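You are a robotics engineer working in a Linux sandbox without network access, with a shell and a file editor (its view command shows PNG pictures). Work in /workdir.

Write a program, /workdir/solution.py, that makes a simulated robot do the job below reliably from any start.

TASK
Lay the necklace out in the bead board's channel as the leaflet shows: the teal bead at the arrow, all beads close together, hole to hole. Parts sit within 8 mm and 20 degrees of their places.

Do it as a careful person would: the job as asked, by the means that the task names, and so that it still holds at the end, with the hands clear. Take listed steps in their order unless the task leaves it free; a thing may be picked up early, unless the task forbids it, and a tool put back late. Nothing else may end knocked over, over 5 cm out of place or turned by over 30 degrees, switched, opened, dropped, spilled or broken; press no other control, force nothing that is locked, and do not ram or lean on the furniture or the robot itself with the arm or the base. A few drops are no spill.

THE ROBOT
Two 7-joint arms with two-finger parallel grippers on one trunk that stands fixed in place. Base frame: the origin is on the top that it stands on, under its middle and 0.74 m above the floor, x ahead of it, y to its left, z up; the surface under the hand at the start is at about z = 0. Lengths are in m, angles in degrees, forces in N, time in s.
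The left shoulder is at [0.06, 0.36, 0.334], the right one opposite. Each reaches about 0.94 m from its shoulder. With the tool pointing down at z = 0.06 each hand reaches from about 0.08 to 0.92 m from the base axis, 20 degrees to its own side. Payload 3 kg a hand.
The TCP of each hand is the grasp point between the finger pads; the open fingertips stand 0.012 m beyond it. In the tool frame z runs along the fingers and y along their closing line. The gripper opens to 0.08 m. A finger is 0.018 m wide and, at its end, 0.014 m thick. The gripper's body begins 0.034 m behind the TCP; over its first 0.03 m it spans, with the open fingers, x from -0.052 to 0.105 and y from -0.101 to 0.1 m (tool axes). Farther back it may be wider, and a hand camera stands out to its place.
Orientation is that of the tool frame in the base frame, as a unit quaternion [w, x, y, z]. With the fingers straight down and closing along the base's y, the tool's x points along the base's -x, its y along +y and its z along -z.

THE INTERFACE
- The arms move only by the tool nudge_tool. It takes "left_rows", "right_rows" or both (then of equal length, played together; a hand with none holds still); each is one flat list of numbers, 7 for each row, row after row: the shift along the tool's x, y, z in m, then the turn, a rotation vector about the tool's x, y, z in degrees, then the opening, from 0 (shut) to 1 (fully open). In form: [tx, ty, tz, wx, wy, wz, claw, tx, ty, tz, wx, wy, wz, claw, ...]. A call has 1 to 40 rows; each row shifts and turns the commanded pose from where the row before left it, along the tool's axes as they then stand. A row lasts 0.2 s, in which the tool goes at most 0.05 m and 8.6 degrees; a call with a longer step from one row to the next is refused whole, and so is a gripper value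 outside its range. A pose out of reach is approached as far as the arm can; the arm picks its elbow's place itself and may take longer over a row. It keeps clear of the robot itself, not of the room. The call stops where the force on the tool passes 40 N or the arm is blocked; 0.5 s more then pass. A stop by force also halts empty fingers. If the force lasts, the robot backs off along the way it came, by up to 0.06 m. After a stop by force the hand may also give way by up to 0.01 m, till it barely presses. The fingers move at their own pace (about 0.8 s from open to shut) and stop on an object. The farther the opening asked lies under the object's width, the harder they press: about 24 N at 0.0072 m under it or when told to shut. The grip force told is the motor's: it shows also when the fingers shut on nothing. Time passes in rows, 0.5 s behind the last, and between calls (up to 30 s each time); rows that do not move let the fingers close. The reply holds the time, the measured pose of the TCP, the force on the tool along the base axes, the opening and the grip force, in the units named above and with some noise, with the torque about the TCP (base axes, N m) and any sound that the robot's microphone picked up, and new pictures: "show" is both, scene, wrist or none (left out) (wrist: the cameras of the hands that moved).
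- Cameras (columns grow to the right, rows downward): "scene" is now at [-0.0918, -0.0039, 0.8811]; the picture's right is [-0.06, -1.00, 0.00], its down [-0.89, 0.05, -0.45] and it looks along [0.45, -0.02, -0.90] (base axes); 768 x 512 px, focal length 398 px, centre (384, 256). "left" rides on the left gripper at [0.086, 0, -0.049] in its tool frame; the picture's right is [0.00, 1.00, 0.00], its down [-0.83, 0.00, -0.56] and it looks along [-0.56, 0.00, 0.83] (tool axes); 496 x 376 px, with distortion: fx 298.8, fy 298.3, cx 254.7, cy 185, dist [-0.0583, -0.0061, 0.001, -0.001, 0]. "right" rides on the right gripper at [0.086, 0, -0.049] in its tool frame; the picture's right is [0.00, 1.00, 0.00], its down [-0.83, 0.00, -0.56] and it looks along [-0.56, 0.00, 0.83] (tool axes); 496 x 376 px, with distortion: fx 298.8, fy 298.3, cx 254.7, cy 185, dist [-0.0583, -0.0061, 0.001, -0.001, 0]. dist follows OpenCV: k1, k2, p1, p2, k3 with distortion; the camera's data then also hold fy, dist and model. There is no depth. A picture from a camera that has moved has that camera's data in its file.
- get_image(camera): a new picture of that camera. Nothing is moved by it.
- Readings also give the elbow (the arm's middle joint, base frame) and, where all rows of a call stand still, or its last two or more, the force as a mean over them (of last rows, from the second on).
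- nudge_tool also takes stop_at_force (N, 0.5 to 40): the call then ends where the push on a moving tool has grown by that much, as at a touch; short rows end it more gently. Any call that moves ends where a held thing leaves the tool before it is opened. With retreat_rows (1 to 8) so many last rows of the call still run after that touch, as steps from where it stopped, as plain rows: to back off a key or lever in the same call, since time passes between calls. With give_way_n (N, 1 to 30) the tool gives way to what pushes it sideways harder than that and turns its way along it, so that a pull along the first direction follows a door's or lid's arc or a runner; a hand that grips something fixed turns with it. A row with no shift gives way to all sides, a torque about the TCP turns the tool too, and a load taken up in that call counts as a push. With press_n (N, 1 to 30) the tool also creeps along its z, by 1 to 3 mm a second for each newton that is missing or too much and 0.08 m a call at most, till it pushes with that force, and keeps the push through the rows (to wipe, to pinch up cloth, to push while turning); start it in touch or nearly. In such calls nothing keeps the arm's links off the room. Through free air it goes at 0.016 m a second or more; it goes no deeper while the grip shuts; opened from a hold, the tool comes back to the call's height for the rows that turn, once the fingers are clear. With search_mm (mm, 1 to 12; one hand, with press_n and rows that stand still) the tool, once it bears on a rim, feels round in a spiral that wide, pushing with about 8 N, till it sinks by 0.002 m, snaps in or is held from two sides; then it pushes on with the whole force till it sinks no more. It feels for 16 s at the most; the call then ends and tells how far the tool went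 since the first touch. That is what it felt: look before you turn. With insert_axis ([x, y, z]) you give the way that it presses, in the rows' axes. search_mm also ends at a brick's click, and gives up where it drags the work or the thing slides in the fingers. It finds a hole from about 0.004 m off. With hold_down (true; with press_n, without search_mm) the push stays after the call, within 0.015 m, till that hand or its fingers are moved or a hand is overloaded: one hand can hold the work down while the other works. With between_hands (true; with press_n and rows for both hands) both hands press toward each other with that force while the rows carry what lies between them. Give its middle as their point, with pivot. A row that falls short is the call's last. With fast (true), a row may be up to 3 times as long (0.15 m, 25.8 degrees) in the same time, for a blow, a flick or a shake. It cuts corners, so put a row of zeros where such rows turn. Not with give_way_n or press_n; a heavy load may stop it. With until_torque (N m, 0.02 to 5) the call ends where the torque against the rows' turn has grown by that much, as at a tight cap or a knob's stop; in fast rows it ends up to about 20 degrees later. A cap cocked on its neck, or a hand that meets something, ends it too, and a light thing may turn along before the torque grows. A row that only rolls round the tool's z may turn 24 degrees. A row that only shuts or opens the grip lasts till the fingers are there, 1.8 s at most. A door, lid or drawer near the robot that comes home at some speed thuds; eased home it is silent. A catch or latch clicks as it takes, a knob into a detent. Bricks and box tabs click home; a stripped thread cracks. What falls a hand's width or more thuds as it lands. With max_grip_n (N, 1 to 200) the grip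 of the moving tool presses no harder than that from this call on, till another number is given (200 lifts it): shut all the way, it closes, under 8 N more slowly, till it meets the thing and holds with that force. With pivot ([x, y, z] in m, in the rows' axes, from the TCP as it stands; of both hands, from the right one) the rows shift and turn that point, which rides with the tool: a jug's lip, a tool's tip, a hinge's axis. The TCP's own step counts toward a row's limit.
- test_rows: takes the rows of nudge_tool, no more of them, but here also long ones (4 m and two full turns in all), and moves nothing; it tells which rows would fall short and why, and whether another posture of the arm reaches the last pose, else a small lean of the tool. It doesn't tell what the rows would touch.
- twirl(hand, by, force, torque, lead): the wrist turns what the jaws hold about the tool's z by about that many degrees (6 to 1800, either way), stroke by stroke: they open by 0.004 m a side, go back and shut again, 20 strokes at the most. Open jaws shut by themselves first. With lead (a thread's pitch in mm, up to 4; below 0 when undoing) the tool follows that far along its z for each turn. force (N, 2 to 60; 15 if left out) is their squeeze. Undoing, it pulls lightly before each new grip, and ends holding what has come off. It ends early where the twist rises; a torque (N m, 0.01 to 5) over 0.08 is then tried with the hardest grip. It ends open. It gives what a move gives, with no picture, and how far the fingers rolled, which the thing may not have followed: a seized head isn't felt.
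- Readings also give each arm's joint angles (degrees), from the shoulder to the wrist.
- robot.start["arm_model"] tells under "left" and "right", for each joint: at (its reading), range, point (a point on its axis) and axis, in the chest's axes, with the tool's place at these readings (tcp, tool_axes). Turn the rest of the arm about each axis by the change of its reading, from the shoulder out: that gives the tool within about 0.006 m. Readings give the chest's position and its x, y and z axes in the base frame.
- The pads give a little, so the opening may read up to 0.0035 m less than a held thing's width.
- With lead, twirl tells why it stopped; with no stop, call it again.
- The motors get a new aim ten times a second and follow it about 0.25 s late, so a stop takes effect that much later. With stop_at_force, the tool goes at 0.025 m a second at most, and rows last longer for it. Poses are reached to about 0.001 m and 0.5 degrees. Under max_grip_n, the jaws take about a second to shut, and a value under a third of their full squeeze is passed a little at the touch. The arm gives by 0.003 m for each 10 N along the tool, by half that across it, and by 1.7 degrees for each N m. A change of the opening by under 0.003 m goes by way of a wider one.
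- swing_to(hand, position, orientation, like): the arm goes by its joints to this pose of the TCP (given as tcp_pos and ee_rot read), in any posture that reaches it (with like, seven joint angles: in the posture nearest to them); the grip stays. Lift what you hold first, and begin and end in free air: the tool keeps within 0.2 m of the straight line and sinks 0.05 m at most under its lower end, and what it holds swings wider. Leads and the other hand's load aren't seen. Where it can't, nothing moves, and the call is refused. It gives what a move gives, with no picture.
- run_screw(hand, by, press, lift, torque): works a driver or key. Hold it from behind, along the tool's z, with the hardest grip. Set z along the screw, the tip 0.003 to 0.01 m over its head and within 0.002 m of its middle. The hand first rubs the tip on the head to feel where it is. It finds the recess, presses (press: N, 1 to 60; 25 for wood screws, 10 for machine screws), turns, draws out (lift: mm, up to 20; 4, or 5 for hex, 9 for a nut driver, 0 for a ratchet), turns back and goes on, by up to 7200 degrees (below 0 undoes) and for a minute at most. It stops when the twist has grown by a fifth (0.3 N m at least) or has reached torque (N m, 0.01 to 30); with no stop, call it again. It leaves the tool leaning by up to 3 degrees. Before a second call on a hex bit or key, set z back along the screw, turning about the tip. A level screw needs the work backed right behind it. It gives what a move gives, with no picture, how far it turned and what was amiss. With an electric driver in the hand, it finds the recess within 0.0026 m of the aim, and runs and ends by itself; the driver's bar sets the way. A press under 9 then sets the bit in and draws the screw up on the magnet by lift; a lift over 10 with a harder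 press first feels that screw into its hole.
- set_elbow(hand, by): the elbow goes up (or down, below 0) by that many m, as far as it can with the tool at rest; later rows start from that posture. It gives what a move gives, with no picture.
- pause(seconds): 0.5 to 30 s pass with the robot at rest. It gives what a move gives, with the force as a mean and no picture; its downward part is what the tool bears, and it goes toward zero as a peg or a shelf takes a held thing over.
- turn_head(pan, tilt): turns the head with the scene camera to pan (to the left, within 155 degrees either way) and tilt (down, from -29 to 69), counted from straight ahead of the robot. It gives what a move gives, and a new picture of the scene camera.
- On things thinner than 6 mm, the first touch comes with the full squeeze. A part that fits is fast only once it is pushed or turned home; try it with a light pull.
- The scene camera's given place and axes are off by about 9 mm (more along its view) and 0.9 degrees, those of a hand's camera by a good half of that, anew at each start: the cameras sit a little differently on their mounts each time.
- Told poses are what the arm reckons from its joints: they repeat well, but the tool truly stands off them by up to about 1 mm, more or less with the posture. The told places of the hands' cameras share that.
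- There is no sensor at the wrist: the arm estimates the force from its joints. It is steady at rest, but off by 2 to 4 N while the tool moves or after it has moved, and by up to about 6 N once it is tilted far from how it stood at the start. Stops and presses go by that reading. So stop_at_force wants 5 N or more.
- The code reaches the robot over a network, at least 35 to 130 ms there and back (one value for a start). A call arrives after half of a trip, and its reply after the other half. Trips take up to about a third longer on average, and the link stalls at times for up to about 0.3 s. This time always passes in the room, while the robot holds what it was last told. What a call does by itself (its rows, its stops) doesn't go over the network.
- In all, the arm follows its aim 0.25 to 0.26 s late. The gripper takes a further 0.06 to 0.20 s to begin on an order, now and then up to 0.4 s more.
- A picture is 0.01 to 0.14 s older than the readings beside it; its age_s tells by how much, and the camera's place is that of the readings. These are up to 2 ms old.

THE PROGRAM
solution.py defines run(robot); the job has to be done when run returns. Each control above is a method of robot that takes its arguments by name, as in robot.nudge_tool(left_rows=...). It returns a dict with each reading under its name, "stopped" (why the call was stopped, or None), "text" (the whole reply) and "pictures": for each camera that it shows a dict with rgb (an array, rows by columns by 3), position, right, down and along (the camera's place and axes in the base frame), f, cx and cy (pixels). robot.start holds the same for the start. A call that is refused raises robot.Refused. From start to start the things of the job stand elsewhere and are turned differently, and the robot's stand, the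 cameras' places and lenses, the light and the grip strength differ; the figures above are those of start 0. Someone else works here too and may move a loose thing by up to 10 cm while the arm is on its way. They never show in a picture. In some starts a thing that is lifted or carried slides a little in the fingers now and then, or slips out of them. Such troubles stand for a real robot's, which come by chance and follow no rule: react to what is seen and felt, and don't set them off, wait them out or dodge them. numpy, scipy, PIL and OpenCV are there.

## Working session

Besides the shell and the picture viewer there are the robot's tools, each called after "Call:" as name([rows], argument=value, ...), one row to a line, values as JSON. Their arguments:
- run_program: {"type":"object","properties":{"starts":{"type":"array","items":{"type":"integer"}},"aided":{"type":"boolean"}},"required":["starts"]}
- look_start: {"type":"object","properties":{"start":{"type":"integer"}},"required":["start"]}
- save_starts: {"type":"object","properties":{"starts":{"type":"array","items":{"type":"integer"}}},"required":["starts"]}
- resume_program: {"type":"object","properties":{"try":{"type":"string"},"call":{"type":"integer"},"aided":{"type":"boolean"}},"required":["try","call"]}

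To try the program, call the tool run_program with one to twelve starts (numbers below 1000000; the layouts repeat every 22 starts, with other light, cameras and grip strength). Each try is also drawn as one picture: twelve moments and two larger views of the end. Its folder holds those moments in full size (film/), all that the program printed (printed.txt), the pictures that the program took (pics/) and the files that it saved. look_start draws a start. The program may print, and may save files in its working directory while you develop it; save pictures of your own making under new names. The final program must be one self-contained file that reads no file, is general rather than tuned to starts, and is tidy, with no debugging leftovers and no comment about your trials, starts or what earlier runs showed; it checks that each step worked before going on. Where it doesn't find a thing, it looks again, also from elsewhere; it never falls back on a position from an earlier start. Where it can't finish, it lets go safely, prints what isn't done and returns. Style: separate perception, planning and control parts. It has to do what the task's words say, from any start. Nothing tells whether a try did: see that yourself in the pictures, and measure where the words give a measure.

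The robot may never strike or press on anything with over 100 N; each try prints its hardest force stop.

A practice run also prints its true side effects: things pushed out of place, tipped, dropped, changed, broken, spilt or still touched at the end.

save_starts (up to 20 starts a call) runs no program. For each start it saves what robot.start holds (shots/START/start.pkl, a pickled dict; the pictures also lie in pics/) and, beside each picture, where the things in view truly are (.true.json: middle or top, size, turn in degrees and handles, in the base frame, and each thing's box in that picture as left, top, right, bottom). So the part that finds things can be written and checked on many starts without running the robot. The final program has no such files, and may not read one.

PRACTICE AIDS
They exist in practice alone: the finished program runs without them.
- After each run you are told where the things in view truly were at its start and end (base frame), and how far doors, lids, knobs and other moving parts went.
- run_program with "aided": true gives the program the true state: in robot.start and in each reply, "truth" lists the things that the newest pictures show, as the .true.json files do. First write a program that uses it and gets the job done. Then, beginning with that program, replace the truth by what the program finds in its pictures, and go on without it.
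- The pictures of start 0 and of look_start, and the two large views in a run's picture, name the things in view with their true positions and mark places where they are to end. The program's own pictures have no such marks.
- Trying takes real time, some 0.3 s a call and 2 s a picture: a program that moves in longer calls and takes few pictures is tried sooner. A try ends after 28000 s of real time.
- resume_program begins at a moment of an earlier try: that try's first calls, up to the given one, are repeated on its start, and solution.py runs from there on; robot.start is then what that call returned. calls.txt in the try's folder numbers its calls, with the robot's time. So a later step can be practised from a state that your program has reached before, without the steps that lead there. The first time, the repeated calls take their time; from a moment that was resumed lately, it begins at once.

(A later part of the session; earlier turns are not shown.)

```bash
cd /workdir && cat src/70_control.py src/80_job.py
```

```text
# =============================================================================
# Control
# =============================================================================

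HOVER, PAD_GIVE = 0.04, 0.0013


class Trouble(Exception):
    """A step didn't work: an arm didn't get where it was to go, or a thing isn't where it was."""


class NoWay(Trouble):
    """There is nothing to try for a step."""


class Arm:
    """One arm: moves that are checked on arrival, the fingers and the hand's camera."""

    def __init__(self, robot, side):
        self.robot, self.side, self.camera = robot, side, Camera()
        self.readings = robot.start
        self.aim = self.pose
        self.claw = 1.0
        self.resting = False

    @property
    def pose(self):
        w, x, y, z = self.readings[self.side + "_ee_rot"]
        return Pose(np.array(self.readings[self.side + "_tcp_pos"], float), Rotation.from_quat([x, y, z, w]).as_matrix())

    @property
    def opening(self):
        return self.readings[self.side + "_opening"]

    @property
    def holding(self):
        return self.claw == 0 and self.opening > 0.008

    @property
    def contorted(self):
        joints = self.readings[self.side + "_joint angles"]
        return abs(joints[2]) > 65 or abs(joints[4]) > 110

    def look(self):
        picture = self.robot.get_image(camera=self.side)["pictures"][self.side]
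        return View(picture, self.camera, self.pose, self.opening)

    def _rows(self, steps):
        return {self.side + "_rows": np.column_stack([steps, np.full(len(steps), self.claw)]).ravel().tolist()}

    def can_follow(self, waypoints):
        path = sweep(self.side, [self.aim, *waypoints])
        path = path.pick(np.unique(np.linspace(0, len(path.p) - 1, 41).round().astype(int)))
        try:
            return "every row is in reach" in self.robot.test_rows(**self._rows(steps_between(path)))["text"]
        except self.robot.Refused:
            return False

    def follow(self, waypoints, step=0.04, **options):
        """Go through the waypoints; raises Trouble unless the tool arrives."""
        self.resting = False
        path = sweep(self.side, [self.aim, *waypoints], step)
        for first in range(0, len(path.p) - 1, 40):
            part = path.pick(np.s_[first:first + 41])
            self.readings = self.robot.nudge_tool(**self._rows(steps_between(part)), **options)
            self._arrive(part.pick(-1))

    def creep(self, waypoints):
        """Go slowly through the waypoints, stopping at a touch.  False if that ends short of the last one."""
        try:
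            self.follow(waypoints, 0.004, stop_at_force=14)
        except Trouble:
            return np.linalg.norm(self.pose.p - waypoints[-1].p) < 0.002
        return True

    def lift(self):
        self.follow([shifted(self.aim, UP * HOVER)], 0.012)

    def release(self):
        """Open the fingers a little and take them up."""
        self.set_opening(self.opening + PAD_GIVE + 2 * RELEASE_GAP)
        self.lift()

    def _arrive(self, goal):
        """Keep track of the commanded pose, from which the next rows count."""
        miss, twist = self.pose.p - goal.p, turn_between(goal.R, self.pose.R)
        if self.readings["stopped"] or np.linalg.norm(miss) > 0.006 or np.linalg.norm(twist) > 3:
            self.aim = self.pose
            raise Trouble(self.readings["stopped"] or "the %s arm fell short" % self.side)
        self.aim = Pose(goal.p + 0.4 * miss, goal.R @ turn(0.4 * twist))

    def set_opening(self, opening):
        self.claw = min(opening / FULL_OPENING, 1.0)
        self.readings = self.robot.nudge_tool(**self._rows(np.zeros((1, 6))))

    def travel(self, bench, goal, opening=None, held=None):
        """Go to the goal over everything on the bench, setting the fingers meanwhile.  False if there is no way."""
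        widest = max(self.opening, opening or 0.0)
        for route in islice(routes(bench, self.side, self.aim, goal, widest, held), 3):
            if self.can_follow(route):
                self.claw = min(opening / FULL_OPENING, 1.0) if opening else self.claw
                self.follow(route, 0.02 if held else 0.04)
                return True
        return False

    def look_from(self, bench, poses, opening=None, held=None):
        """A view from the first of the poses that can be reached, or None."""
        return next((self.look() for pose in islice(poses, 6) if self.travel(bench, pose, opening, held)), None)

    def views_from(self, bench, poses):
        """A view from each of the poses that can be reached."""
        return (self.look() for pose in poses if self.travel(bench, pose, FULL_OPENING))

    def rest(self, bench):
        """Go up out of the way, into a plain posture."""
        if self.resting:
            return
        goal = rest_pose(self.side)
        if not self.travel(bench, goal):
            self._back_out()
        if self.contorted or np.linalg.norm(self.pose.p - goal.p) > 0.01:
            x, y, z, w = Rotation.from_matrix(goal.R).as_quat().tolist()
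            try:
                self.readings = self.robot.swing_to(hand=self.side, position=goal.p.tolist(),
                                                    orientation=[w, x, y, z], like=REST_JOINTS)
            except self.robot.Refused as refusal:
                raise Trouble(str(refusal)) from refusal
            self._arrive(goal)
        self.resting = True

    def _back_out(self):
        """Get the tool high above the bench, stretching a tightly folded arm first."""
        values = to_polar(self.side, raised(self.aim, CARRY_HEIGHT))
        stretched = from_polar(self.side, [max(values[0], 0.37), *values[1:]])
        for route in ([raised(self.aim, 0.36)], [stretched, raised(stretched, 0.36)], [raised(self.aim, 0.2)]):
            if self.can_follow(route):
                return self.follow(route)
        raise Trouble("the %s arm is stuck" % self.side)


# =============================================================================
# The job
# =============================================================================

ROUNDS, TRIES, SURE_MARGIN = 5, 9, 0.04


class Job:
    def __init__(self, robot):
        self.robot = robot
        self.arms = {side: Arm(robot, side) for side in SIDES}
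        self.arm = self.arms["left"]
        self.bench = Bench()
        self.load = None            # the bead last taken, and its move
        self.tries = Counter()      # for each slot, in this round
        self.up_to_date = False     # whether nothing has gone wrong since the last survey

    def use(self, side):
        """Put this side's arm to work, with the other one out of its way."""
        for arm in self.arms.values():
            if arm.side != side or arm.contorted:
                arm.rest(self.bench)
        self.arm = self.arms[side]
        return self.arm

    # ---- Getting to know the bench ------------------------------------------

    def first_views(self):
        """Views of the bench, from one place after another."""
        yield View(self.robot.get_image(camera="scene")["pictures"]["scene"], Camera())
        for side in SIDES:
            yield from self.use(side).views_from(self.bench, survey_poses(side))

    def orient(self):
        """Find the board and the leaflet roughly."""
        for view in self.first_views():
            if board := spot_board(view):
                learn_cast(view, board)
                self.bench.board, self.bench.leaflet = board, spot_leaflet([view], board)
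                return
        raise NoWay("the bead board isn't to be seen")

    def calibrate(self, side):
        """Learn a hand camera's mount and cast from the board."""
        for twist in (0, 30, -30):
            views = list(self.use(side).views_from(self.bench, calibration_poses(side, self.bench.board, twist)))
            rough = next(filter(None, map(spot_board, views)), self.bench.board)
            if board := len(views) > 2 and fit_mount(views, rough):
                learn_cast(views[0], board)
                self.bench.board, self.arm.camera.calibrated = board, True
                say("calibrated", side, board.origin, board.yaw, self.arm.camera.mount)
                return
            self.orient()
        raise Trouble("the %s camera can't make out the board's scale" % side)

    def survey(self):
        """Find the board, the trays, the leaflet and the beads anew."""
        bench, views = self.bench, []
        if not bench.board:
            self.orient()
        for arm in self.arms.values():
            if not arm.camera.calibrated:
                self.calibrate(arm.side)
        for side in sorted(SIDES, key=lambda side: side != self.arm.side):
            views += self.use(side).views_from(bench, survey_poses(side))
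        board = find_board(views, bench.board) or self.overlook_board()
        placed = [bead for bead in bench.beads if bead.slot and is_seated(board, bead.slot, bead, lenient=True)]
        bench.board, bench.trays = board, spot_trays(views)
        bench.leaflet = spot_leaflet(views, board) or bench.leaflet
        seen = [found for view in views for found in sightings(view, bench)]
        bench.beads = reconcile(placed, spot_beads(seen))
        for side, point in search_points():
            if len(bench.beads) < len(SLOTS):
                view = self.use(side).look_from(bench, overview_poses(bench, side, point), FULL_OPENING)
                seen += sightings(view, bench) if view else []
                bench.beads = reconcile(placed, spot_beads(seen))
        say("survey", len(bench.beads), len(placed), board.origin, board.yaw, bench.leaflet, len(bench.trays))

    def overlook_board(self, held=None):
        """The board's frame, from a look at the whole of it."""
        arm, bench = self.arm, self.bench
        view = arm.look_from(bench, overview_poses(bench, arm.side, bench.board.origin), held=held)
        if board := view and find_board([view], bench.board):
            return board
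        raise Trouble("the bead board isn't where it was")

    def inspect(self, bead, slot, views=(), likely_axis=None):
        """Look at a bead from close by until its place and its axis are sure."""
        views = list(views)
        while len(views) < 4:
            views.append(self.look_closely(bead, slot, views))
            fit = fit_bead(views, bead.kind, bead.centre, 0.009, likely_axis)
            note("inspect", bead, fit, views)
            if not fit.seen:
                self.bench.beads.remove(bead)
                raise Trouble("a %s bead isn't where it was" % bead.kind.name)
            bead.centre, bead.axis = fit.centre, fit.axis
            if len(views) > 1 and fit.margin > SURE_MARGIN:
                break

    def look_closely(self, bead, slot, earlier):
        def effort(side):
            return (upright_strain(side, bead.centre) + 0.5 * upright_strain(side, slot.centre(self.bench.board))
                    + (3.0 if bead.slot else 0.4) * (side != self.arm.side))

        for side in sorted(SIDES, key=effort):
            if next(viewpoints(self.bench, side, bead, self.arms[side].aim, earlier), None):
                arm = self.use(side)
                if view := arm.look_from(self.bench, viewpoints(self.bench, side, bead, arm.aim, earlier), LOOK_OPENING):
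                    return view
        raise NoWay("no hand gets a look at a %s bead" % bead.kind.name)

    # ---- Moving one bead ------------------------------------------------------

    def choose_move(self, bead, slot):
        """The best move that an arm can make from end to end, or None."""
        for move in plan_moves(self.bench, bead, slot, self.arm.side):
            arm, over_bead = self.use(move.side), shifted(move.grasp, UP * HOVER)
            there = next(routes(self.bench, move.side, arm.aim, over_bead, move.opening), None)
            onward = next(routes(self.bench, move.side, over_bead, shifted(move.release, UP * HOVER),
                                 move.grip.width, bead), None)
            if there and onward and arm.can_follow([*there, move.grasp, *onward, move.release]):
                return move
            say("  refused", move_text(move), bool(there), bool(onward), self.robot.reply["text"][:200])
        return None

    def mishap(self, pose, what):
        """Remember to keep away from a pose at which a step failed."""
        self.bench.mishaps.append(pose)
        return Trouble(what)

    def pick(self, bead, move):
        arm = self.arm
        view = arm.look_from(self.bench, [shifted(move.grasp, UP * HOVER)], move.opening)
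        if not view:
            raise self.mishap(move.grasp, "the %s arm finds no way to a %s bead" % (arm.side, bead.kind.name))
        fit = fit_bead([view], bead.kind, bead.centre, 0.005, bead.axis)
        note("hover", bead, fit, [view])
        if not fit.seen or np.linalg.norm(fit.centre - bead.centre) > 0.003:
            raise self.mishap(move.grasp, "a %s bead has moved" % bead.kind.name)
        if not arm.creep([shifted(move.grasp, (fit.centre - bead.centre) / 2)]):
            raise self.mishap(move.grasp, "the fingers met something beside a %s bead" % bead.kind.name)
        arm.set_opening(0.0)
        say("  shut %.1f" % ((arm.opening + PAD_GIVE - move.grip.width) * 1e3), (arm.pose.p - move.grasp.p) * 1000)
        if abs(arm.opening + PAD_GIVE - move.grip.width) > 0.003:
            arm.release()
            raise self.mishap(move.grasp, "the fingers missed a %s bead" % bead.kind.name)
        bead.slot, self.load = None, (bead, move)
        arm.lift()

    def put(self, bead, move):
        """Set the held bead down: on the mat instead of in its slot if it has slid in the fingers."""
        arm, bench = self.arm, self.bench
        view = arm.look_from(bench, [shifted(move.release, UP * HOVER)], held=bead)
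        if not view:
            raise self.mishap(move.release, "the %s arm finds no way to the board" % arm.side)
        board = refit_board(view, bench.board)
        say("  board", board and (board.origin - bench.board.origin) * 1000, board and round(board.yaw - bench.board.yaw, 2))
        if not board:
            board = self.overlook_board(bead)
            if np.linalg.norm(board.origin - bench.board.origin) > 0.003 or not arm.travel(bench, view.tool, held=bead):
                raise Trouble("the bead board has moved")
        bench.board = board
        note_held(bead, move, view)
        if move.slot and has_slid(view, bead.kind, move.grip):
            bench.mishaps.append(move.grasp)
            release = next(mat_releases(bench, arm.side, bead, move.grip, move.slot), move.grasp)
            return self.put(bead, move._replace(release=release, slot=None))
        if not arm.creep(seating(bench, move) if move.slot else [move.release]) and move.slot or not arm.holding:
            raise self.mishap(move.release, "a %s bead didn't get down to the board" % bead.kind.name)
        bead.centre, bead.axis = arm.pose.p + arm.pose.R @ move.grip.hold - UP * RELEASE_HEIGHT, arm.pose.R @ move.grip.axis
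        arm.release()
        if move.slot:
            self.check(bead, move.slot, arm.look(), lenient=self.tries[move.slot] > TRIES / 2)

    def check(self, bead, slot, view, lenient):
        """Count the bead as placed if it is seen to lie in its slot."""
        board = self.bench.board
        fit = fit_bead([view], bead.kind, slot.centre(board), 0.006, slot.direction(board))
        note("check", bead, fit, [view], slot, self.bench)
        bead.slot = slot
        if fit.seen and is_seated(board, slot, fit, lenient):
            bead.centre, bead.axis = fit.centre, fit.axis
            return
        self.inspect(bead, slot, [view], slot.direction(board))
        if not is_seated(board, slot, bead, lenient):
            bead.slot = None

    def let_go(self):
        """Set a held bead back where it was taken, or else on whatever is under it, and take the hand up."""
        arm = self.arm
        if arm.holding:
            bead, move = self.load
            if arm.travel(self.bench, shifted(move.grasp, UP * HOVER), held=bead):
                arm.creep([move.grasp])
            else:
                arm.creep([shifted(arm.aim, UP * (bead.kind.radius - arm.aim.p[2]))])
        if arm.claw == 0:
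            arm.release()
        arm.follow([raised(arm.aim, CARRY_HEIGHT)], 0.012)

    # ---- The necklace -----------------------------------------------------------

    def advance(self, slot):
        """Make one move towards filling the slot."""
        bench = self.bench
        if neighbour := cramping(bench, slot):
            neighbour.slot = None
        for wanted in candidates(bench, slot):
            for bead in in_the_way(bench, slot, wanted)[:1] or [wanted, *hemming_in(bench, wanted)]:
                self.inspect(bead, slot)
                if bead.kind is slot.kind and is_seated(bench.board, slot, bead, lenient=False):
                    bead.slot = slot
                    return
                if move := self.choose_move(bead, slot):
                    note_move(slot, move)
                    self.pick(bead, move)
                    self.put(bead, move)
                    return
        raise NoWay("no %s bead is to be had" % slot.kind.name)

    def review(self):
        """Look at every placed bead again; one that has been disturbed counts as loose."""
        for slot in ROW:
            if bead := self.bench.bead_in(slot):
                view = self.look_closely(bead, slot, [])
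                self.bench.board = refit_board(view, self.bench.board) or self.overlook_board()
                self.check(bead, slot, view, lenient=True)

    def attempt(self, step, *arguments):
        """Run a step, after freeing the hand and surveying the bench if need be.  Returns its trouble, if any."""
        try:
            if not self.up_to_date:
                self.let_go()
                self.survey()
            self.up_to_date = False
            step(*arguments)
        except (Trouble, self.robot.Refused) as trouble:
            say("TROUBLE", repr(trouble))
            return trouble
        self.up_to_date = True
        return None

    def lay_out(self):
        """Fill the slots in the leaflet's order, until a review finds all in place.  Returns what isn't done."""
        for _ in range(ROUNDS):
            self.tries = Counter()
            while slots := [slot for slot in self.bench.empty_slots() if self.tries[slot] < TRIES]:
                trouble = self.attempt(self.advance, slots[0])
                self.tries[slots[0]] += 4 if isinstance(trouble, NoWay) else 1
            say("REVIEW")
            trouble = self.attempt(self.review)
            undone = ["%s isn't in place" % slot.name for slot in self.bench.empty_slots()]
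            undone += ["the row isn't checked: %s" % trouble] if trouble else []
            if not undone:
                break
        return undone

    def withdraw(self):
        """Take both hands clear.  Returns what isn't done."""
        undone = []
        for arm in sorted(self.arms.values(), key=lambda arm: arm is not self.arm):
            try:
                if arm is self.arm:
                    self.let_go()
                arm.rest(self.bench)
            except (Trouble, self.robot.Refused) as trouble:
                undone.append("the %s hand isn't clear: %s" % (arm.side, trouble))
        return undone


def run(robot):
    job = Job(robot)
    undone = job.lay_out() + job.withdraw()
    print("Not done: " + "; ".join(undone) if undone else "The necklace is laid out.")
```

```bash
cd /workdir && cat src/50_routes.py src/55_moves.py
```

```text
# =============================================================================
# Planning: room for the hand, reach and routes
# =============================================================================

def balls(xs, ys, zs, radius):
    return np.column_stack(combinations(xs, ys, zs, [radius]))


# The hand as balls (x, y, z, radius) in the tool frame; a finger's y counts from its pad.
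FINGER = np.vstack([
    balls(np.linspace(-1, 1, 5) * FINGER_HALF_WIDTH, [0.0, 0.007, FINGER_THICKNESS], [FINGER_TIP], 0.0005),
    balls(np.linspace(-1, 1, 3) * FINGER_HALF_WIDTH, [0.0, 0.015], [0.003], 0.0005),
    balls([-0.0095, 0.0095], [0.0, 0.019], [-0.008], 0.001),
    balls([-0.0105, 0.0105], [0.0, 0.025], [-0.022], 0.001)])
BODY = np.vstack([
    balls([-0.016, 0.016], np.linspace(-0.094, 0.094, 13), [-0.042], 0.011),
    balls([-0.016, 0.016], np.linspace(-0.08, 0.08, 5), [-0.085], 0.024),
    balls([-0.047], [-0.011, 0.0, 0.011], [-0.046, -0.062], 0.007),
    balls([0.093], [-0.009, 0.009], [-0.052], 0.007),
    balls([0.080, 0.095], [0.0], [-0.064], 0.014),
    balls([0.0], [0.0], [-0.13], 0.055),
    balls([0.0], [0.0], [-0.21, -0.28], 0.075)])
SELF_MARGIN = 0.026    # the arm keeps this far from the robot's other parts
HELD_BEAD = balls([0.0], [0.0], [0.006], 0.018)


def hand_room(bench, poses, inner, outer, without=None, loaded=False):
    """The least room around the hand at each pose, while its opening is anywhere from inner to outer."""
    finger = np.tile(FINGER, (len(poses.p), 1, 1))
    finger[..., 1] += np.where(FINGER[:, 1] == 0, np.reshape(inner, (-1, 1)), np.reshape(outer, (-1, 1))) / 2
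    rest = np.vstack([BODY, HELD_BEAD]) if loaded else BODY
    hand = np.concatenate([finger, finger * [1, -1, 1, 1], np.tile(rest, (len(poses.p), 1, 1))], axis=1)
    points = hand[..., :3] @ poses.R.transpose(0, 2, 1) + poses.p[:, None]
    own = robot_distance(points[:, 2 * len(FINGER):][:, :len(BODY)]) - BODY[:, 3] - SELF_MARGIN
    return np.minimum(bench.room(points, hand[..., 3], without).min(1), own.min(1) / HEIGHT_DOUBT)


def to_polar(side, pose):
    """Radius and bearing about the shoulder, height, twist, and the lean as a rotation vector's x and y."""
    offset = pose.p - SHOULDERS[side]
    bearing = heading(offset)
    fingers = pose.R[..., 2]
    hinge = np.cross(-UP, fingers)
    lean = hinge / np.sinc(np.arccos(np.clip(-fingers[..., 2:], -1, 1)) / np.pi)
    upright = Rotation.from_rotvec(-lean).apply(np.array(pose.R[..., 0]))
    twist = wrap(heading(upright) - bearing - 180 - MID_TWIST[side]) + MID_TWIST[side]
    lean = (lean[..., 0] + 1j * lean[..., 1]) * np.exp(-1j * np.radians(bearing))
    return np.stack([np.hypot(offset[..., 0], offset[..., 1]), bearing, pose.p[..., 2], twist, lean.real, lean.imag], -1)


def from_polar(side, values):
    radius, bearing, height, twist, lean_x, lean_y = np.moveaxis(np.asarray(values, float), -1, 0)
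    place = SHOULDERS[side] * [1, 1, 0] + level(bearing) * radius[..., None] + UP * height[..., None]
    lean = level(bearing) * lean_x[..., None] + level(bearing + 90) * lean_y[..., None]
    return Pose(place, Rotation.from_rotvec(lean).as_matrix() @ tool_axes(twist + bearing + 180, 0.0))


def strain(side, poses):
    """How awkward poses are for an arm: about 0 well inside its reach, infinite outside."""
    fingers = poses.R[..., 2]
    wrist = poses.p - WRIST_BACK * fingers - SHOULDERS[side]
    outward = unit(wrist * [1, 1, 0])
    wrist = wrist - WRIST_OFFSET * unit(outward - fingers * (outward * fingers).sum(-1, keepdims=True))
    spare = np.minimum((wrist * outward).sum(-1) - WRIST_NEAREST, WRIST_FARTHEST - np.linalg.norm(wrist, axis=-1))
    twist = np.abs(to_polar(side, poses)[..., 3] - MID_TWIST[side]) / TWIST_RANGE
    return np.where((spare > 0) & (twist < 1), np.exp(-np.abs(spare) / 0.025) + twist ** 8, np.inf)


def steps_between(poses):
    """The shifts and turns, each in the tool's axes as they then stand, that lead from pose to pose."""
    before = poses.R[:-1].transpose(0, 2, 1)
    return np.hstack([np.einsum("nij,nj->ni", before, np.diff(poses.p, axis=0)),
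                      np.degrees(Rotation.from_matrix(before @ poses.R[1:]).as_rotvec())])


def sweep(side, waypoints, step=0.04):
    """Poses through the waypoints, a row apart, on arcs about the shoulder."""
    corners = [to_polar(side, pose) for pose in waypoints]
    values = [corners[0]]
    for first, second in zip(corners, corners[1:]):
        probe = steps_between(from_polar(side, np.linspace(first, second, 9)))
        rows = 8 * max(np.linalg.norm(probe[:, :3], axis=1).max() / step, np.linalg.norm(probe[:, 3:], axis=1).max() / 8.0)
        if rows > 1e-4:
            values.extend(np.linspace(first, second, int(np.ceil(rows)) + 1)[1:])
    return from_polar(side, values + values[-1:])


def drawn_in(side, pose):
    """The upright pose nearest to the shoulder on the same bearing."""
    values = to_polar(side, pose)
    return from_polar(side, [WRIST_NEAREST + WRIST_OFFSET + 0.01, *values[1:4], 0.0, 0.0])


CARRY_HEIGHT, AMPLE_ROOM = 0.072, 3.0


def routes(bench, side, start, goal, opening, held=None):
    """Lists of waypoints from start to goal that have room, the lowest and most direct first."""
    for height in (CARRY_HEIGHT, 0.10, 0.15, 0.22, 0.33):
        first, last = raised(start, height), raised(goal, height)
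        for detour in ([], [drawn_in(side, first)], [drawn_in(side, last)], [drawn_in(side, first), drawn_in(side, last)]):
            room = hand_room(bench, sweep(side, [first, *detour, last], 0.015), opening, opening, held, held is not None)
            if room.min() >= min(AMPLE_ROOM, room[0], room[-1]) - 0.3:
                yield [first, *detour, last, goal]


def rest_pose(side):
    return from_polar(side, [0.34, 0.0, 0.55, 0.0, 0.0, 0.0])


def aimed_pose(target, distance, yaw, pitch):
    """The pose whose camera has the target in the middle of its picture."""
    return pose_with(target, CAMERA_MOUNT + distance * CAMERA_SIGHT, tool_axes(yaw, pitch))


# =============================================================================
# Planning: where to look from, how to take a bead and how to set it down
# =============================================================================

PITCHES = np.r_[-38.0, -35:51:5, 53, 56, 59]
LOOK_OPENING, RELEASE_GAP, RELEASE_HEIGHT, SLIDE = 0.04, 0.0025, 0.0004, 0.005


class Grip(namedtuple("Grip", "hold axis width")):
    """A held bead's middle and axis in the tool frame, and its width between the pads; or a batch of these."""

    def pick(self, index):
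        return Grip(self.hold[index], self.axis[index], self.width[index])

    def repeat(self, count):
        return Grip(np.tile(self.hold, (count, 1)), np.tile(self.axis, (count, 1)), np.full(count, self.width))


# opening: that of the fingers on the way down; slot: None for a stop on the mat.
Move = namedtuple("Move", "side grasp opening grip release slot")


def cheapest_first(cost, room_of, group):
    """Costs and indices by rising cost, tight room counting as a cost; only the best of each group."""
    order = np.argsort(cost)[:np.isfinite(cost).sum()]
    waiting, taken = [], []
    while len(order):
        part, order = order[:300], order[300:]
        part = part[~np.isin(group[part], taken)]
        for index, room in zip(part, room_of(part)):
            if room > -0.7:
                heappush(waiting, (cost[index] + 1.5 * max(2 - room, 0) ** 2, index))
        while waiting and (not len(order) or waiting[0][0] <= cost[order[0]]):
            total, index = heappop(waiting)
            if group[index] not in taken:
                taken.append(group[index])
                yield total, index


def roomy_poses(bench, poses, cost, opening, group):
    """Those of the poses that leave ample room, best first."""
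    def room_of(part):
        return np.where(hand_room(bench, poses.pick(part), opening, opening) > AMPLE_ROOM, np.inf, -np.inf)

    return (poses.pick(index) for _, index in cheapest_first(cost, room_of, group))


def upright_strain(side, point):
    """How awkward it is for an arm to work at a point with the fingers straight down."""
    yaw = heading(point - SHOULDERS[side]) + 180 + MID_TWIST[side]
    return np.minimum(strain(side, Pose(point, tool_axes(yaw, 0.0))), 4.0)


def calibration_poses(side, board, twist):
    """Views of the board from several heights and sides, all turned by the twist."""
    yaw = heading(board.origin - SHOULDERS[side]) + 180
    return [aimed_pose(board.origin, distance, yaw + (around + twist) * SIDES[side], pitch)
            for distance, around, pitch in ((0.33, 0, 34), (0.25, 70, 20), (0.15, 0, 0), (0.25, -60, 20), (0.2, -140, 0))]


def survey_poses(side):
    """Views straight down that cover this arm's half of the bench."""
    sign = SIDES[side]
    return [pose_with(np.array([x, y * sign, z]), CAMERA_MOUNT, tool_axes(180 + yaw * sign, 34.0)) for x, y, z, yaw in
            ((0.24, 0.42, 0.35, 0), (0.44, 0.36, 0.39, 0), (0.40, 0.08, 0.39, -30), (0.18, 0.14, 0.35, -60))]


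def search_points():
    """Points all over the bench, each with the arm that is to look there."""
    return [(side, np.array([x, y * sign, MAT_HEIGHT])) for side, sign in SIDES.items()
            for x in (0.02, 0.22, 0.42) for y in (0.05, 0.25, 0.48)]


def overview_poses(bench, side, target, distance=0.27):
    """Poses, best first, that show a point of the bench and what lies around it."""
    yaw, pitch = combinations(np.arange(0, 360, 15), (0, 17, 34))
    poses = aimed_pose(target, distance, yaw, pitch)
    hidden = [bench.hides(target, eye) for eye in poses.p + poses.R @ CAMERA_MOUNT]
    return roomy_poses(bench, poses, np.where(hidden, np.inf, strain(side, poses) - pitch / 25), FULL_OPENING, yaw // 45)


def viewpoints(bench, side, bead, now, earlier):
    """Poses for a close look at a bead, best first: unlike the earlier views, and into its hole unless it is in the row."""
    yaw, pitch, back = combinations(np.arange(0, 360, 15), (-20, -10, 0, 15, 30, 45), (0.048, 0.07, 0.11, 0.16))
    poses = pose_with(bead.centre, np.column_stack([0.053 - 0.68 * back, 0 * back, back]), tool_axes(yaw, pitch))
    lines = unit(poses.p + poses.R @ CAMERA_MOUNT - bead.centre)
    sight = bead.centre + lines[:, None] * np.linspace(0.015, 0.11, 20)[:, None]
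    cost = (strain(side, poses) + (back - 0.048) / 0.025 + ((pitch + 5) / 30) ** 2
            + np.abs(to_polar(side, poses)[:, 3] - to_polar(side, now)[3]) / 200)
    for share in (0.3, 0.6, 0.9):
        cost += bench.room(sight, share * bead.kind.radius, bead).min(1) < 0
    if bead.axis is not None:
        cost += np.abs(lines @ bead.axis) * (2 if bead.slot else -2)
    for view in earlier:
        cost += 6 * np.maximum(1 - line_angle(lines, unit(view.place - bead.centre)) / 50, 0)
    return roomy_poses(bench, poses, cost, LOOK_OPENING, yaw)


class Grasps:
    """The ways in which an arm can take a bead, and what speaks against each; bold ones include the pads' edges."""

    def __init__(self, bench, side, bead, bold):
        self.bench, self.side, self.bead = bench, side, bead
        yaws, pitches = combinations(heading(bead.axis) + np.arange(0, 360, 10), PITCHES)
        stances = np.flatnonzero(np.isfinite(strain(side, pose_with(bead.centre, 0.006 * UP, tool_axes(yaws, pitches)))))
        self.stance, aside, depth, gap = combinations(
            stances, np.arange(-2 - bold, 3 + bold) * 0.0025, (0.008, 0.006, 0.0045, 0.003, 0.001)[:4 + bold], (0.006, 0.003))
        axes = tool_axes(yaws[self.stance], pitches[self.stance])
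        hold, axis = np.column_stack([aside, 0 * aside, FINGER_TIP - depth]), bead.axis @ axes
        self.grips = Grip(hold, axis, 2 * extent(bead.kind, axis[:, 1]))
        self.poses = pose_with(bead.centre, hold, axes)
        self.opening = self.grips.width + 2 * gap
        self.askew = np.degrees(np.arcsin(np.minimum(np.abs(axis[:, 1]), 1)))
        off_middle = np.abs(aside) + 0.3 * bead.kind.half * np.sin(np.radians(2 * self.askew))
        self.cost = (strain(side, self.poses) + bench.wariness(self.poses) + (pitches[self.stance] / 25) ** 2
                     + 0.6 * (off_middle / 0.005) ** 3 + ((0.008 - depth) / 0.005) ** 3 + 0.5 * (gap < 0.005))

    def room(self, index):
        return hand_room(self.bench, self.poses.pick(index), self.grips.width[index], self.opening[index], self.bead)

    def move(self, index, release, slot):
        return Move(self.side, self.poses.pick(index), self.opening[index], self.grips.pick(index), release, slot)


def release_room(bench, bead, grips, poses):
    return hand_room(bench, poses, grips.width - 0.0015, grips.width + 2 * RELEASE_GAP, bead)


def level_pitch(axis):
    """The tool's pitch at which a held bead's axis is level."""
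    return (np.degrees(np.arctan2(axis[..., 2], axis[..., 0])) + 90) % 180 - 90


def seat_poses(centre, direction, grips, pitch):
    """The poses that bring held beads to a centre, the camera's end of their axes towards a direction."""
    axis = np.einsum("...ij,...j->...i", tool_axes(0.0, pitch), grips.axis)
    yaw = heading(direction) - heading(axis * np.where(axis[..., :1] < 0, -1, 1))
    return pose_with(centre + UP * RELEASE_HEIGHT, grips.hold, tool_axes(yaw, pitch))


def direct_moves(bench, side, bead, slot):
    """Costs and moves, best first, that take the bead straight to its slot."""
    grasps = Grasps(bench, side, bead, bold=False)
    index, facing = combinations(np.flatnonzero(grasps.askew < 46), [1, -1])
    grips = grasps.grips.pick(index)
    pitch = np.clip(level_pitch(grips.axis), PITCHES[0], PITCHES[-1])
    tilt = np.abs(pitch - level_pitch(grips.axis))
    releases = seat_poses(slot.centre(bench.board), facing[:, None] * slot.direction(bench.board), grips, pitch)
    cost = (grasps.cost[index] + (grasps.askew[index] / 12) ** 2 + strain(side, releases) + bench.wariness(releases)
            + (pitch / 25) ** 2 + np.where(tilt < 8, tilt / 4, np.inf) + 0.6 * (facing * slot.arc < 0))

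    def room_of(part):
        room = release_room(bench, bead, grips.pick(part), releases.pick(part))
        room[room > -1] = np.minimum(room[room > -1], grasps.room(index[part[room > -1]]))
        return room

    for total, best in cheapest_first(cost, room_of, grasps.stance[index] * 2 + (facing < 0)):
        yield total, grasps.move(index[best], releases.pick(best), slot)


def in_the_middle(board, points):
    """Whether points are over the mat's flat middle."""
    local = board.to_local(points)
    return (np.hypot(local[..., 0], np.minimum(local[..., 1] - BEND_CENTRE, 0)) < 0.048) & (local[..., 1] < 0.08)


def mat_releases(bench, side, bead, grip, slot):
    """Poses, best first, that lay a held bead on a free spot in the mat's flat middle."""
    local = np.column_stack(combinations(np.linspace(-0.04, 0.04, 5), np.linspace(-0.03, 0.07, 6)))
    spots = bench.board.to_world(local)
    ease = np.min([upright_strain(arm, spots) + upright_strain(arm, slot.centre(bench.board)) for arm in SIDES], axis=0)
    ease += np.where(in_the_middle(bench.board, spots), np.linalg.norm(local - [0.0, 0.02], axis=1) / 0.05, np.inf)
    for other in bench.beads:
        gap = np.linalg.norm((spots - other.centre)[:, :2], axis=1)
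        ease += 2 * (gap < 0.01) if other is bead else np.where(gap < 0.028, np.inf, 3 * (gap < 0.042))

    spot, yaw, pitch = combinations(np.arange(len(spots)), np.arange(0, 360, 20), PITCHES)
    axes = tool_axes(yaw, pitch)
    axis = axes @ grip.axis
    poses = pose_with(spots[spot] + UP * (extent(bead.kind, axis[:, 2:]) + RELEASE_HEIGHT), grip.hold, axes)
    cost = (strain(side, poses) + bench.wariness(poses) + ease[spot]
            + (axis[:, 2] / 0.3) ** 2 + (pitch / 30) ** 2 + 0.4 * axis[:, 1] ** 2)

    def room_of(part):
        return release_room(bench, bead, grip.repeat(len(part)), poses.pick(part))

    return (poses.pick(best) for _, best in cheapest_first(cost, room_of, yaw // 60))


def stopover_moves(bench, side, bead, slot):
    """Costs and moves, best first, that take the bead any way they can and lay it on the mat."""
    grasps = Grasps(bench, side, bead, bold=True)
    rise = np.abs(grasps.grips.axis @ tool_axes(0.0, PITCHES)[:, 2].T)
    cost = grasps.cost + 1.5 * np.sin(np.radians(2 * grasps.askew)) ** 2 + ((rise / 0.3) ** 2 + (PITCHES / 30) ** 2).min(1)
    for total, best in cheapest_first(cost, grasps.room, grasps.stance):
        for release in islice(mat_releases(bench, side, bead, grasps.grips.pick(best), slot), 2):
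            yield total, grasps.move(best, release, None)


def plan_moves(bench, bead, slot, at_work):
    """Moves that bring the bead to its slot or else onto the mat, best first."""
    def plans(planner, side, surcharge):
        surcharge += 0.4 * (side != at_work)
        yield surcharge, None
        for cost, move in islice(planner(bench, side, bead, slot), 24):
            yield surcharge + cost, move

    choices = [plans(stopover_moves, side, 100.0 if in_the_middle(bench.board, bead.centre) else 4.0) for side in SIDES]
    if bead.kind is slot.kind and not in_the_way(bench, slot, bead):
        choices += [plans(direct_moves, side, 0.0) for side in SIDES]
    return (move for _, move in merge(*choices, key=lambda plan: plan[0]) if move)


def in_the_way(bench, slot, bead):
    """The other loose beads that lie in a slot or too near it for the fingers."""
    def blocks(other):
        offset, along = other.centre - slot.centre(bench.board), slot.direction(bench.board)
        return (abs(offset @ along) < slot.kind.half + other.kind.half + SLIDE + 0.002
                and np.linalg.norm(np.cross(offset, along)) < slot.kind.radius + other.kind.radius + 0.02
                and bench.ground(other.centre) == MAT_HEIGHT and not in_the_middle(bench.board, other.centre))

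    return [other for other in bench.beads if other is not bead and other.slot is None and blocks(other)]


def hemming_in(bench, bead):
    """The loose beads close around a bead, the nearest first."""
    gaps = {other: np.linalg.norm(other.centre - bead.centre) for other in bench.beads if other is not bead and not other.slot}
    return [other for other in sorted(gaps, key=gaps.get) if gaps[other] < 0.06]


def candidates(bench, slot):
    """The loose beads for a slot: first the one that has less far to go here than to the slot opposite."""
    here, opposite = (Slot(slot.kind, way).centre(bench.board) for way in (slot.way, -slot.way))
    return sorted((bead for bead in bench.beads if bead.kind is slot.kind and bead.slot is None),
                  key=lambda bead: np.linalg.norm(bead.centre - here) / np.linalg.norm(bead.centre - opposite))


def neighbours(bench, slot):
    """The placed beads to the left and to the right of a slot; None for each that is missing."""
    index = ROW.index(slot)
    return [bench.bead_in(ROW[other]) if 0 <= other < len(ROW) else None for other in (index - 1, index + 1)]


def drift(board, bead):
    """How far a placed bead lies to the right of its place, along the channel."""
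    return (bead.centre - bead.slot.centre(board)) @ bead.slot.direction(board)


def cramping(bench, slot):
    """The neighbour that has to come out for a bead to fit between two others, if any."""
    left, right = neighbours(bench, slot)
    if left and right and drift(bench.board, left) - drift(bench.board, right) > 0.0015:
        return left if drift(bench.board, left) > -drift(bench.board, right) else right
    return None


def seating(bench, move):
    """The way down into a slot: beside a single neighbour and then up to it, or midway between two."""
    centre, along = move.slot.centre(bench.board), move.slot.direction(bench.board)
    pitch = np.degrees(np.arcsin(move.release.R[2, 0]))
    release = seat_poses(centre, along * np.sign(along @ move.release.R[:, 0]), move.grip, pitch)
    left, right = neighbours(bench, move.slot)
    if left and right:
        release = shifted(release, along * (drift(bench.board, left) + drift(bench.board, right)) / 2)
    landing = shifted(release, along * SLIDE * (bool(left) - bool(right)))
    return [shifted(landing, UP * 0.025), shifted(landing, UP * 0.0008), release]


def is_seated(board, slot, bead, lenient):
    """Whether a bead lies in the slot, well within what the job allows."""
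    miss, angle = np.linalg.norm(bead.centre - slot.centre(board)), line_angle(bead.axis, slot.direction(board))
    return miss < 0.0045 and angle < 15 if lenient else miss < 0.003 and angle < 11
```

```bash
cd /workdir && cat src/20_view.py src/40_fit.py
```

```text
# =============================================================================
# Perception: pictures
# =============================================================================

@dataclass
class Camera:
    """What has been learnt about a camera: its mounting error and its colour cast."""
    mount: np.ndarray = field(default_factory=lambda: np.zeros(6))
    cast: np.ndarray = field(default_factory=lambda: np.ones(3, np.float32))
    calibrated: bool = False


class View:
    """A picture with its camera's place; tool and opening tell where the fingers are in it."""

    def __init__(self, picture, camera, tool=None, opening=FULL_OPENING):
        self.rgb = np.asarray(picture["rgb"])[..., :3]
        self.camera, self.tool, self.opening = camera, tool, opening
        self.told_place = tool.p + tool.R @ CAMERA_MOUNT if tool else np.array(picture["position"], float)
        u, _, v = np.linalg.svd(np.array([picture[k] for k in ("right", "down", "along")], float).T)
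        self.told_axes = u @ v
        self.focal = np.array([picture["f"], picture.get("fy", picture["f"])], float)
        self.centre = np.array([picture["cx"], picture["cy"]], float)
        self.dist = np.array(picture.get("dist", np.zeros(5)), float)
        self.size = np.array(self.rgb.shape[1::-1])

    @property
    def place(self):
        return self.told_place + self.told_axes @ self.camera.mount[:3]

    @property
    def axes(self):
        return self.told_axes @ cv2.Rodrigues(self.camera.mount[3:])[0]

    @property
    def colours(self):
        """The picture without the camera's colour cast."""
        return self.rgb.astype(np.float32) / self.camera.cast

    @property
    def brightness(self):
        return np.median(shades(self.colours[::4, ::4])[..., 0])

    def _distortion(self, x, y):
        k1, k2, p1, p2, k3 = self.dist
        r = np.minimum(x * x + y * y, 2.5)
        return (1 + r * (k1 + r * (k2 + r * k3)),
                2 * p1 * x * y + p2 * (r + 2 * x * x), p1 * (r + 2 * y * y) + 2 * p2 * x * y)

    def project(self, points):
        local = (points - self.place) @ self.axes
        depth = np.maximum(local[..., 2], 1e-3)
        x, y = local[..., 0] / depth, local[..., 1] / depth
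        gain, dx, dy = self._distortion(x, y)
        return np.stack([x * gain + dx, y * gain + dy], -1) * self.focal + self.centre

    def rays(self, pixels):
        seen = (np.asarray(pixels, float) - self.centre) / self.focal
        x, y = seen[..., 0], seen[..., 1]
        for _ in range(6):
            gain, dx, dy = self._distortion(x, y)
            x, y = (seen[..., 0] - dx) / gain, (seen[..., 1] - dy) / gain
        return unit(np.stack([x, y, np.ones_like(x)], -1) @ self.axes.T)

    def at_height(self, pixels, z):
        rays = self.rays(pixels)
        return self.place + rays * ((z - self.place[2]) / np.minimum(rays[..., 2:], -0.05))

    def free_pixels(self):
        """1 where the picture isn't covered by the hand's own fingers."""
        mask = np.ones(self.rgb.shape[:2], np.uint8)
        if self.tool is not None:
            for side in (-1, 1):
                corners = [[x, side * (self.opening / 2 + y), z]
                           for x in (-0.0095, 0.0095) for z, thick in ((0.0125, 0.015), (-0.034, 0.028))
                           for y in (-0.0003, thick)]
                pixels = self.project(np.array(corners) @ self.tool.R.T + self.tool.p)
                cv2.fillConvexPoly(mask, cv2.convexHull(np.round(pixels).astype(np.int32)), 0)
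        return mask

    def resample(self, points, image=None):
        """The picture at a grid of points, and where it has anything to tell."""
        pixels = self.project(points).astype(np.float32)
        image = self.colours if image is None else image
        values = cv2.remap(image, pixels, None, cv2.INTER_CUBIC, borderMode=cv2.BORDER_REPLICATE)
        valid = cv2.remap(self.free_pixels(), pixels, None, cv2.INTER_NEAREST)
        return np.maximum(values, 0), valid > 0

    def sees(self, point, margin=0):
        pixel = self.project(point)
        if (pixel < margin).any() or (pixel > self.size - 1 - margin).any():
            return False
        return bool(self.free_pixels()[int(pixel[1]), int(pixel[0])])


class Plan:
    """A square grid on a level plane, to look at pictures as if from straight above."""

    def __init__(self, low, high, step):
        self.low, self.step = np.array(low, float), step
        self.x, self.y = np.meshgrid(np.arange(low[0], high[0], step), np.arange(low[1], high[1], step))

    def points(self, z):
        return np.stack([self.x, self.y, np.full_like(self.x, z)], -1)

    def position(self, column, row):
        return self.low + self.step * np.array([column, row], float)


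def square_spots(reach, step):
    """A square grid of points, as complex numbers."""
    ticks = np.arange(-round(reach / step), round(reach / step) + 1) * step
    return (ticks + 1j * ticks[:, None]).ravel()


def read_spots(image, spots):
    """A square image's values at complex points, counted in pixels from its middle."""
    last = len(image) - 1
    return image[np.clip(spots.imag + (last + 1) / 2, 0, last).astype(int),
                 np.clip(spots.real + (last + 1) / 2, 0, last).astype(int)]


def shades(rgb):
    """Log brightness, redness and yellowness; shade changes only the first."""
    logs = np.log(np.asarray(rgb, np.float32) + 12.0)
    red, green, blue = logs[..., 0], logs[..., 1], logs[..., 2]
    return np.stack([(red + green + blue) / 3, red - green, (red + green) / 2 - blue], -1)


def best_rectangle(evidence, plan, template, yaws, height):
    """The frame in which template(local xy) best matches the evidence, and its score."""
    ticks = np.arange(-round(0.25 / plan.step), round(0.25 / plan.step) + 1) * plan.step
    grid = np.stack(np.meshgrid(ticks, ticks), -1)

    def match(yaw):
        kernel = template(grid @ turn([0, 0, yaw])[:2, :2]).astype(np.float32)
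        scores = cv2.filter2D(evidence.astype(np.float32), -1, kernel, borderType=cv2.BORDER_CONSTANT)
        _, score, _, cell = cv2.minMaxLoc(scores)
        return Frame(np.append(plan.position(*cell), height), float(yaw)), score

    rough, _ = max(map(match, yaws), key=lambda found: found[1])
    return max(map(match, rough.yaw + np.arange(-2, 2.1, 0.5)), key=lambda found: found[1])


def contrast(inner, outer):
    """A template that gives 1 where the evidence is 1 on inner and -1 on outer."""
    return (inner / inner.sum() - outer / outer.sum()) / 2


# =============================================================================
# Perception: one bead, from close by
# =============================================================================
# Points of a picture are complex numbers here, and so are edges: an edge's
# angle is twice that of its normal, so that it doesn't matter which side is darker.

RIM_WEIGHT, HOLE_WEIGHT, FACE_WEIGHT = 0.7, 0.2, 0.2


def edge_field(rgb, valid, blur, floor):
    """The edges of a picture, each measured against the others around it."""
    tone = cv2.GaussianBlur(shades(rgb + 12.0) * np.float32([1.0, 1.6, 1.0]), (0, 0), blur)
    slope = np.gradient(tone, axis=1) + 1j * np.gradient(tone, axis=0)
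    power = (np.abs(slope) ** 2).sum(2) * blur ** 2
    usable = cv2.erode(valid.astype(np.uint8), np.ones((int(3 * blur) | 1,) * 2))
    around = cv2.GaussianBlur(power * usable, (0, 0), 3 * blur)
    return (usable * blur ** 2 * (slope ** 2).sum(2) / (power + around + floor ** 2)).astype(np.complex64)


def roundness(edges, kind, spots, scale):
    """How plainly edges run round each of the spots at a bead's size; scale is in pixels a metre."""
    around = np.exp(2j * np.pi * np.arange(32) / 32)[:, None]
    radii = np.linspace(0.96 * min(kind.radius, kind.half), 1.02 * np.hypot(kind.half, kind.face), 6)
    return (read_spots(edges, (spots[:, None, None] + around * radii) * scale) * around.conj() ** 2).real.max(2).mean(1)


def kind_by_colour(rgb, usual):
    """The kind of bead that has these colours where that brightness is usual, or None."""
    tone = np.median(shades(rgb), axis=0) - [usual, 0, 0]
    misfits = [np.linalg.norm((tone - kind.tone) / [0.25, 0.06, 0.08] / (1 + np.hypot(*kind.tone[1:]))) for kind in KINDS]
    return KINDS[np.argmin(misfits)] if min(misfits) < 3 else None


@lru_cache(maxsize=None)
def bead_shapes(kind, distance):
    """A bead's looks for each whole angle between its hole and the line of sight.

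    Gives points with the edges expected there (outline, rim of the end face,
    ribs), and points of the end face (the hole first, then smooth ones).
    """
    around = np.exp(2j * np.pi * np.arange(48) / 48)
    normals = np.exp(2j * np.pi * np.arange(180) / 180)
    along = np.linspace(-1, 1, 11)[:, None]
    narrowing = kind.radius ** 2 - kind.face ** 2
    radii = np.sqrt(kind.radius ** 2 - narrowing * along ** 2)
    flat = np.r_[0, around[::6] * (kind.face + HOLE_RADIUS) / 2]
    points, edges, faces = [], [], []
    for angle in np.radians(np.arange(91)):
        def nearness(x, ring):
            return x * np.cos(angle) - ring.real * np.sin(angle)

        def seen(x, ring):
            return (x * np.sin(angle) + ring.real * np.cos(angle) + 1j * ring.imag) / (1 - nearness(x, ring) / distance)

        cloud = seen(along * kind.half, radii * around)
        support = (cloud.reshape(-1, 1) * normals.conj()).real.max(0)
        reach = support / np.maximum((around[:, None] * normals.conj()).real, 1e-6)

        rim = cloud[-1, ::2]
        tangent = np.roll(rim, -1) - np.roll(rim, 1)
        inside = (support - (rim[:, None] * normals.conj()).real).min(1)
        facing = np.clip((np.cos(angle) - kind.half / distance) / 0.2, 0, 1)
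        weight = facing * np.clip(inside / 0.001, 0, 1) * np.abs(tangent) / (0.5 * kind.radius)

        ribs = np.s_[2:-1:2, ::3]
        front = nearness(along * narrowing / kind.half, radii * around)[ribs].ravel().argsort()[-24:]
        rib_ways = np.gradient(cloud, axis=0)[ribs].ravel()[front]

        points.append(np.r_[around * reach.min(1), rim, cloud[ribs].ravel()[front]])
        edges.append(np.r_[normals[reach.argmin(1)] ** 2 / 48,
                           -np.exp(2j * np.angle(tangent)) * weight * RIM_WEIGHT / 24,
                           -np.exp(2j * np.angle(rib_ways)) * kind.ribs / 24])
        faces.append(seen(kind.half, flat))
    return np.array(points), np.array(edges), np.array(faces)


class Sight:
    """A view's close-up around a point, on a plane square to the line of sight."""
    STEP = 0.00025

    def __init__(self, view, point, reach):
        self.eye, self.point = view.place, point
        self.distance = np.linalg.norm(point - self.eye)
        self.ray = (point - self.eye) / self.distance
        right = unit(np.cross(view.axes[:, 1], self.ray))
        down = np.cross(self.ray, right)
        self.basis = right + 1j * down
        self.half = int(reach / self.STEP)
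        ticks = np.arange(-self.half, self.half + 1) * self.STEP
        self.rgb, self.valid = view.resample(point + ticks[None, :, None] * right + ticks[:, None, None] * down)
        blur = max(1.5, 0.9 * self.distance / view.focal[0] / self.STEP)
        self.edges = edge_field(self.rgb, self.valid, blur, 0.02)
        self.holes = self._dark_dots(blur)

    def _dark_dots(self, blur):
        light = cv2.GaussianBlur(np.log(self.rgb.max(2) + 12.0), (0, 0), max(blur, 2.0))
        ring = 0.0022 / self.STEP * np.exp(2j * np.pi * np.arange(10) / 10)
        around = np.sort([np.roll(light, (round(z.imag), round(z.real)), (0, 1)) for z in ring], axis=0)[1]
        return np.tanh(np.maximum(around - light, 0) / 0.15) * self.valid

    def flatten(self, points):
        offset = points - self.point
        return offset @ self.basis / (1 + offset @ self.ray / self.distance)

    def direction(self, spot):
        return unit(self.point + (spot * self.basis.conj()).real - self.eye)

    def read(self, image, spots):
        return read_spots(image, spots / self.STEP)

    def match(self, kind, axes, spots, scale=1.0):
        """How well a bead fits, for each of the axes (rows) with its middle at each of the spots (columns)."""
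        points, edges, faces = bead_shapes(kind, round(max(self.distance, 0.06) / 0.02) * 0.02)
        facing = -axes @ self.ray
        angle = np.round(np.degrees(np.arccos(np.minimum(np.abs(facing), 1)))).astype(int)
        twist = np.exp(1j * np.angle(axes @ self.basis * np.where(facing < 0, -1, 1)))[:, None]

        def placed(shape):
            return (shape[angle] * twist)[:, None] * np.reshape(scale, (-1, 1)) + spots[:, None]

        outline = np.einsum("asp,ap->as", self.read(self.edges, placed(points)), (edges[angle] * twist ** 2).conj())
        face = placed(faces)
        end = HOLE_WEIGHT * self.read(self.holes, face[..., 0]) - FACE_WEIGHT * np.abs(self.read(self.edges, face[..., 1:])).mean(2)
        return outline.real + end * np.clip((np.abs(facing[:, None]) - 0.15) / 0.25, 0, 1)

    def roundest_spot(self, kind, slack):
        """Where, within slack, a round thing of the bead's size is."""
        spots = square_spots(slack, 0.0008)
        spots = spots[np.abs(spots) <= slack]
        return spots[roundness(self.edges, kind, spots, 1 / self.STEP).argmax()]


def spread_axes(count):
    """Unit vectors spread evenly over the upper half of a sphere."""
    height = (np.arange(count) + 0.5) / count
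    flat = np.sqrt(1 - height ** 2) * np.exp(2.399963j * np.arange(count))
    return np.column_stack([flat.real, flat.imag, height])


def meeting_point(eyes, directions, guess, pull=1e-3):
    """The point nearest to all lines of sight; the guess settles what they leave open."""
    across = [np.eye(3) - np.outer(d, d) for d in directions]
    return np.linalg.solve(sum(across) + pull * np.eye(3), sum(a @ e for a, e in zip(across, eyes)) + pull * guess)


Fit = namedtuple("Fit", "centre axis seen margin")
AXES = spread_axes(500)
LEAST_SCORE, PLAIN_LEAD = 0.3, 0.05


def fit_bead(views, kind, guess, slack, likely_axis=None):
    """Fit the bead's outline, end face and hole to views of it; a single view leaves it at the guess's height.

    Another axis than the likely one needs a plain lead.  The margin is the lead over any clearly other axis.
    """
    size = np.hypot(kind.half, kind.face) + 0.005
    sights = [Sight(view, guess, size + slack) for view in views]
    eyes = [sight.eye for sight in sights]
    tables, spots = [], []
    for sight in sights:
        spots.append(sight.roundest_spot(kind, slack) + square_spots(0.0018, 0.0006))
        tables.append(sight.match(kind, AXES, spots[-1]))
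    total = np.mean([table.max(1) for table in tables], axis=0)
    if likely_axis is not None:
        total += PLAIN_LEAD * np.exp(-(line_angle(AXES, likely_axis) / 15) ** 2)
    best = total.argmax()
    axis = AXES[best]
    margin = total[best] - total[line_angle(AXES, axis) > 25].max()
    lines = [sight.direction(spot[table[best].argmax()]) for sight, spot, table in zip(sights, spots, tables)]
    centre = meeting_point(eyes, lines, guess)

    cube = np.column_stack(combinations(*[np.arange(-2, 3)] * 3))
    if len(views) == 1:
        cube = cube - np.outer(cube @ lines[0], lines[0])
    score = 0.0
    for step, swing in ((0.0005, 0.06), (0.00025, 0.03)):
        first = unit(np.cross(axis, [0.3, 0.5, 0.8]))
        tips = square_spots(2 * swing, swing)[:, None]
        near_axes = unit(axis + tips.real * first + tips.imag * np.cross(axis, first))
        centres = centre + cube * step
        tables = np.array([sight.match(kind, near_axes, sight.flatten(centres),
                                       sight.distance / np.linalg.norm(centres - sight.eye, axis=1))
                           for sight in sights])
        table = tables.mean(0)
        score = tables.reshape(len(views), -1)[:, table.argmax()].min()
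        weight = np.exp((table - table.max()) / 0.008)
        axis, centre = unit(weight.sum(1) @ near_axes), weight.sum(0) @ centres / weight.sum()
    if len(views) == 1 and lines[0][2] < -0.4:
        centre = centre + lines[0] * (guess[2] - centre[2]) / lines[0][2]
    middle = sights[-1].read(sights[-1].rgb, sights[-1].flatten(centre) + square_spots(0.004, 0.001))
    fit = Fit(centre, axis, score > LEAST_SCORE and kind_by_colour(middle, views[-1].brightness) is kind, margin)
    SCORE[0] = score
    return fit


def has_slid(view, kind, grip):
    """Whether a held bead is plainly seen off its supposed place in the fingers."""
    tool = view.tool
    sight = Sight(view, tool.p + tool.R @ grip.hold, np.hypot(kind.half, kind.face) + 0.013)
    down, aside = combinations(np.linspace(-0.008, 0.008, 33), (-0.0004, 0.0, 0.0004))
    centres = sight.point + np.outer(down, unit(np.cross(tool.R[:, 1], sight.ray))) + np.outer(aside, tool.R[:, 1])
    table = sight.match(kind, AXES, sight.flatten(centres))
    supposed = table[line_angle(AXES, tool.R @ grip.axis) < 10][:, np.abs(down) < 0.0016]
    best = np.unravel_index(table.argmax(), table.shape)
    say("  slid? lead %.2f sc %.2f shift %.1f %.1f angle %.0f" % (table.max() - supposed.max(), table.max(), down[best[1]] * 1e3, aside[best[1]] * 1e3, line_angle(AXES[best[0]], tool.R @ grip.axis)))
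    return table.max() - supposed.max() > PLAIN_LEAD
```

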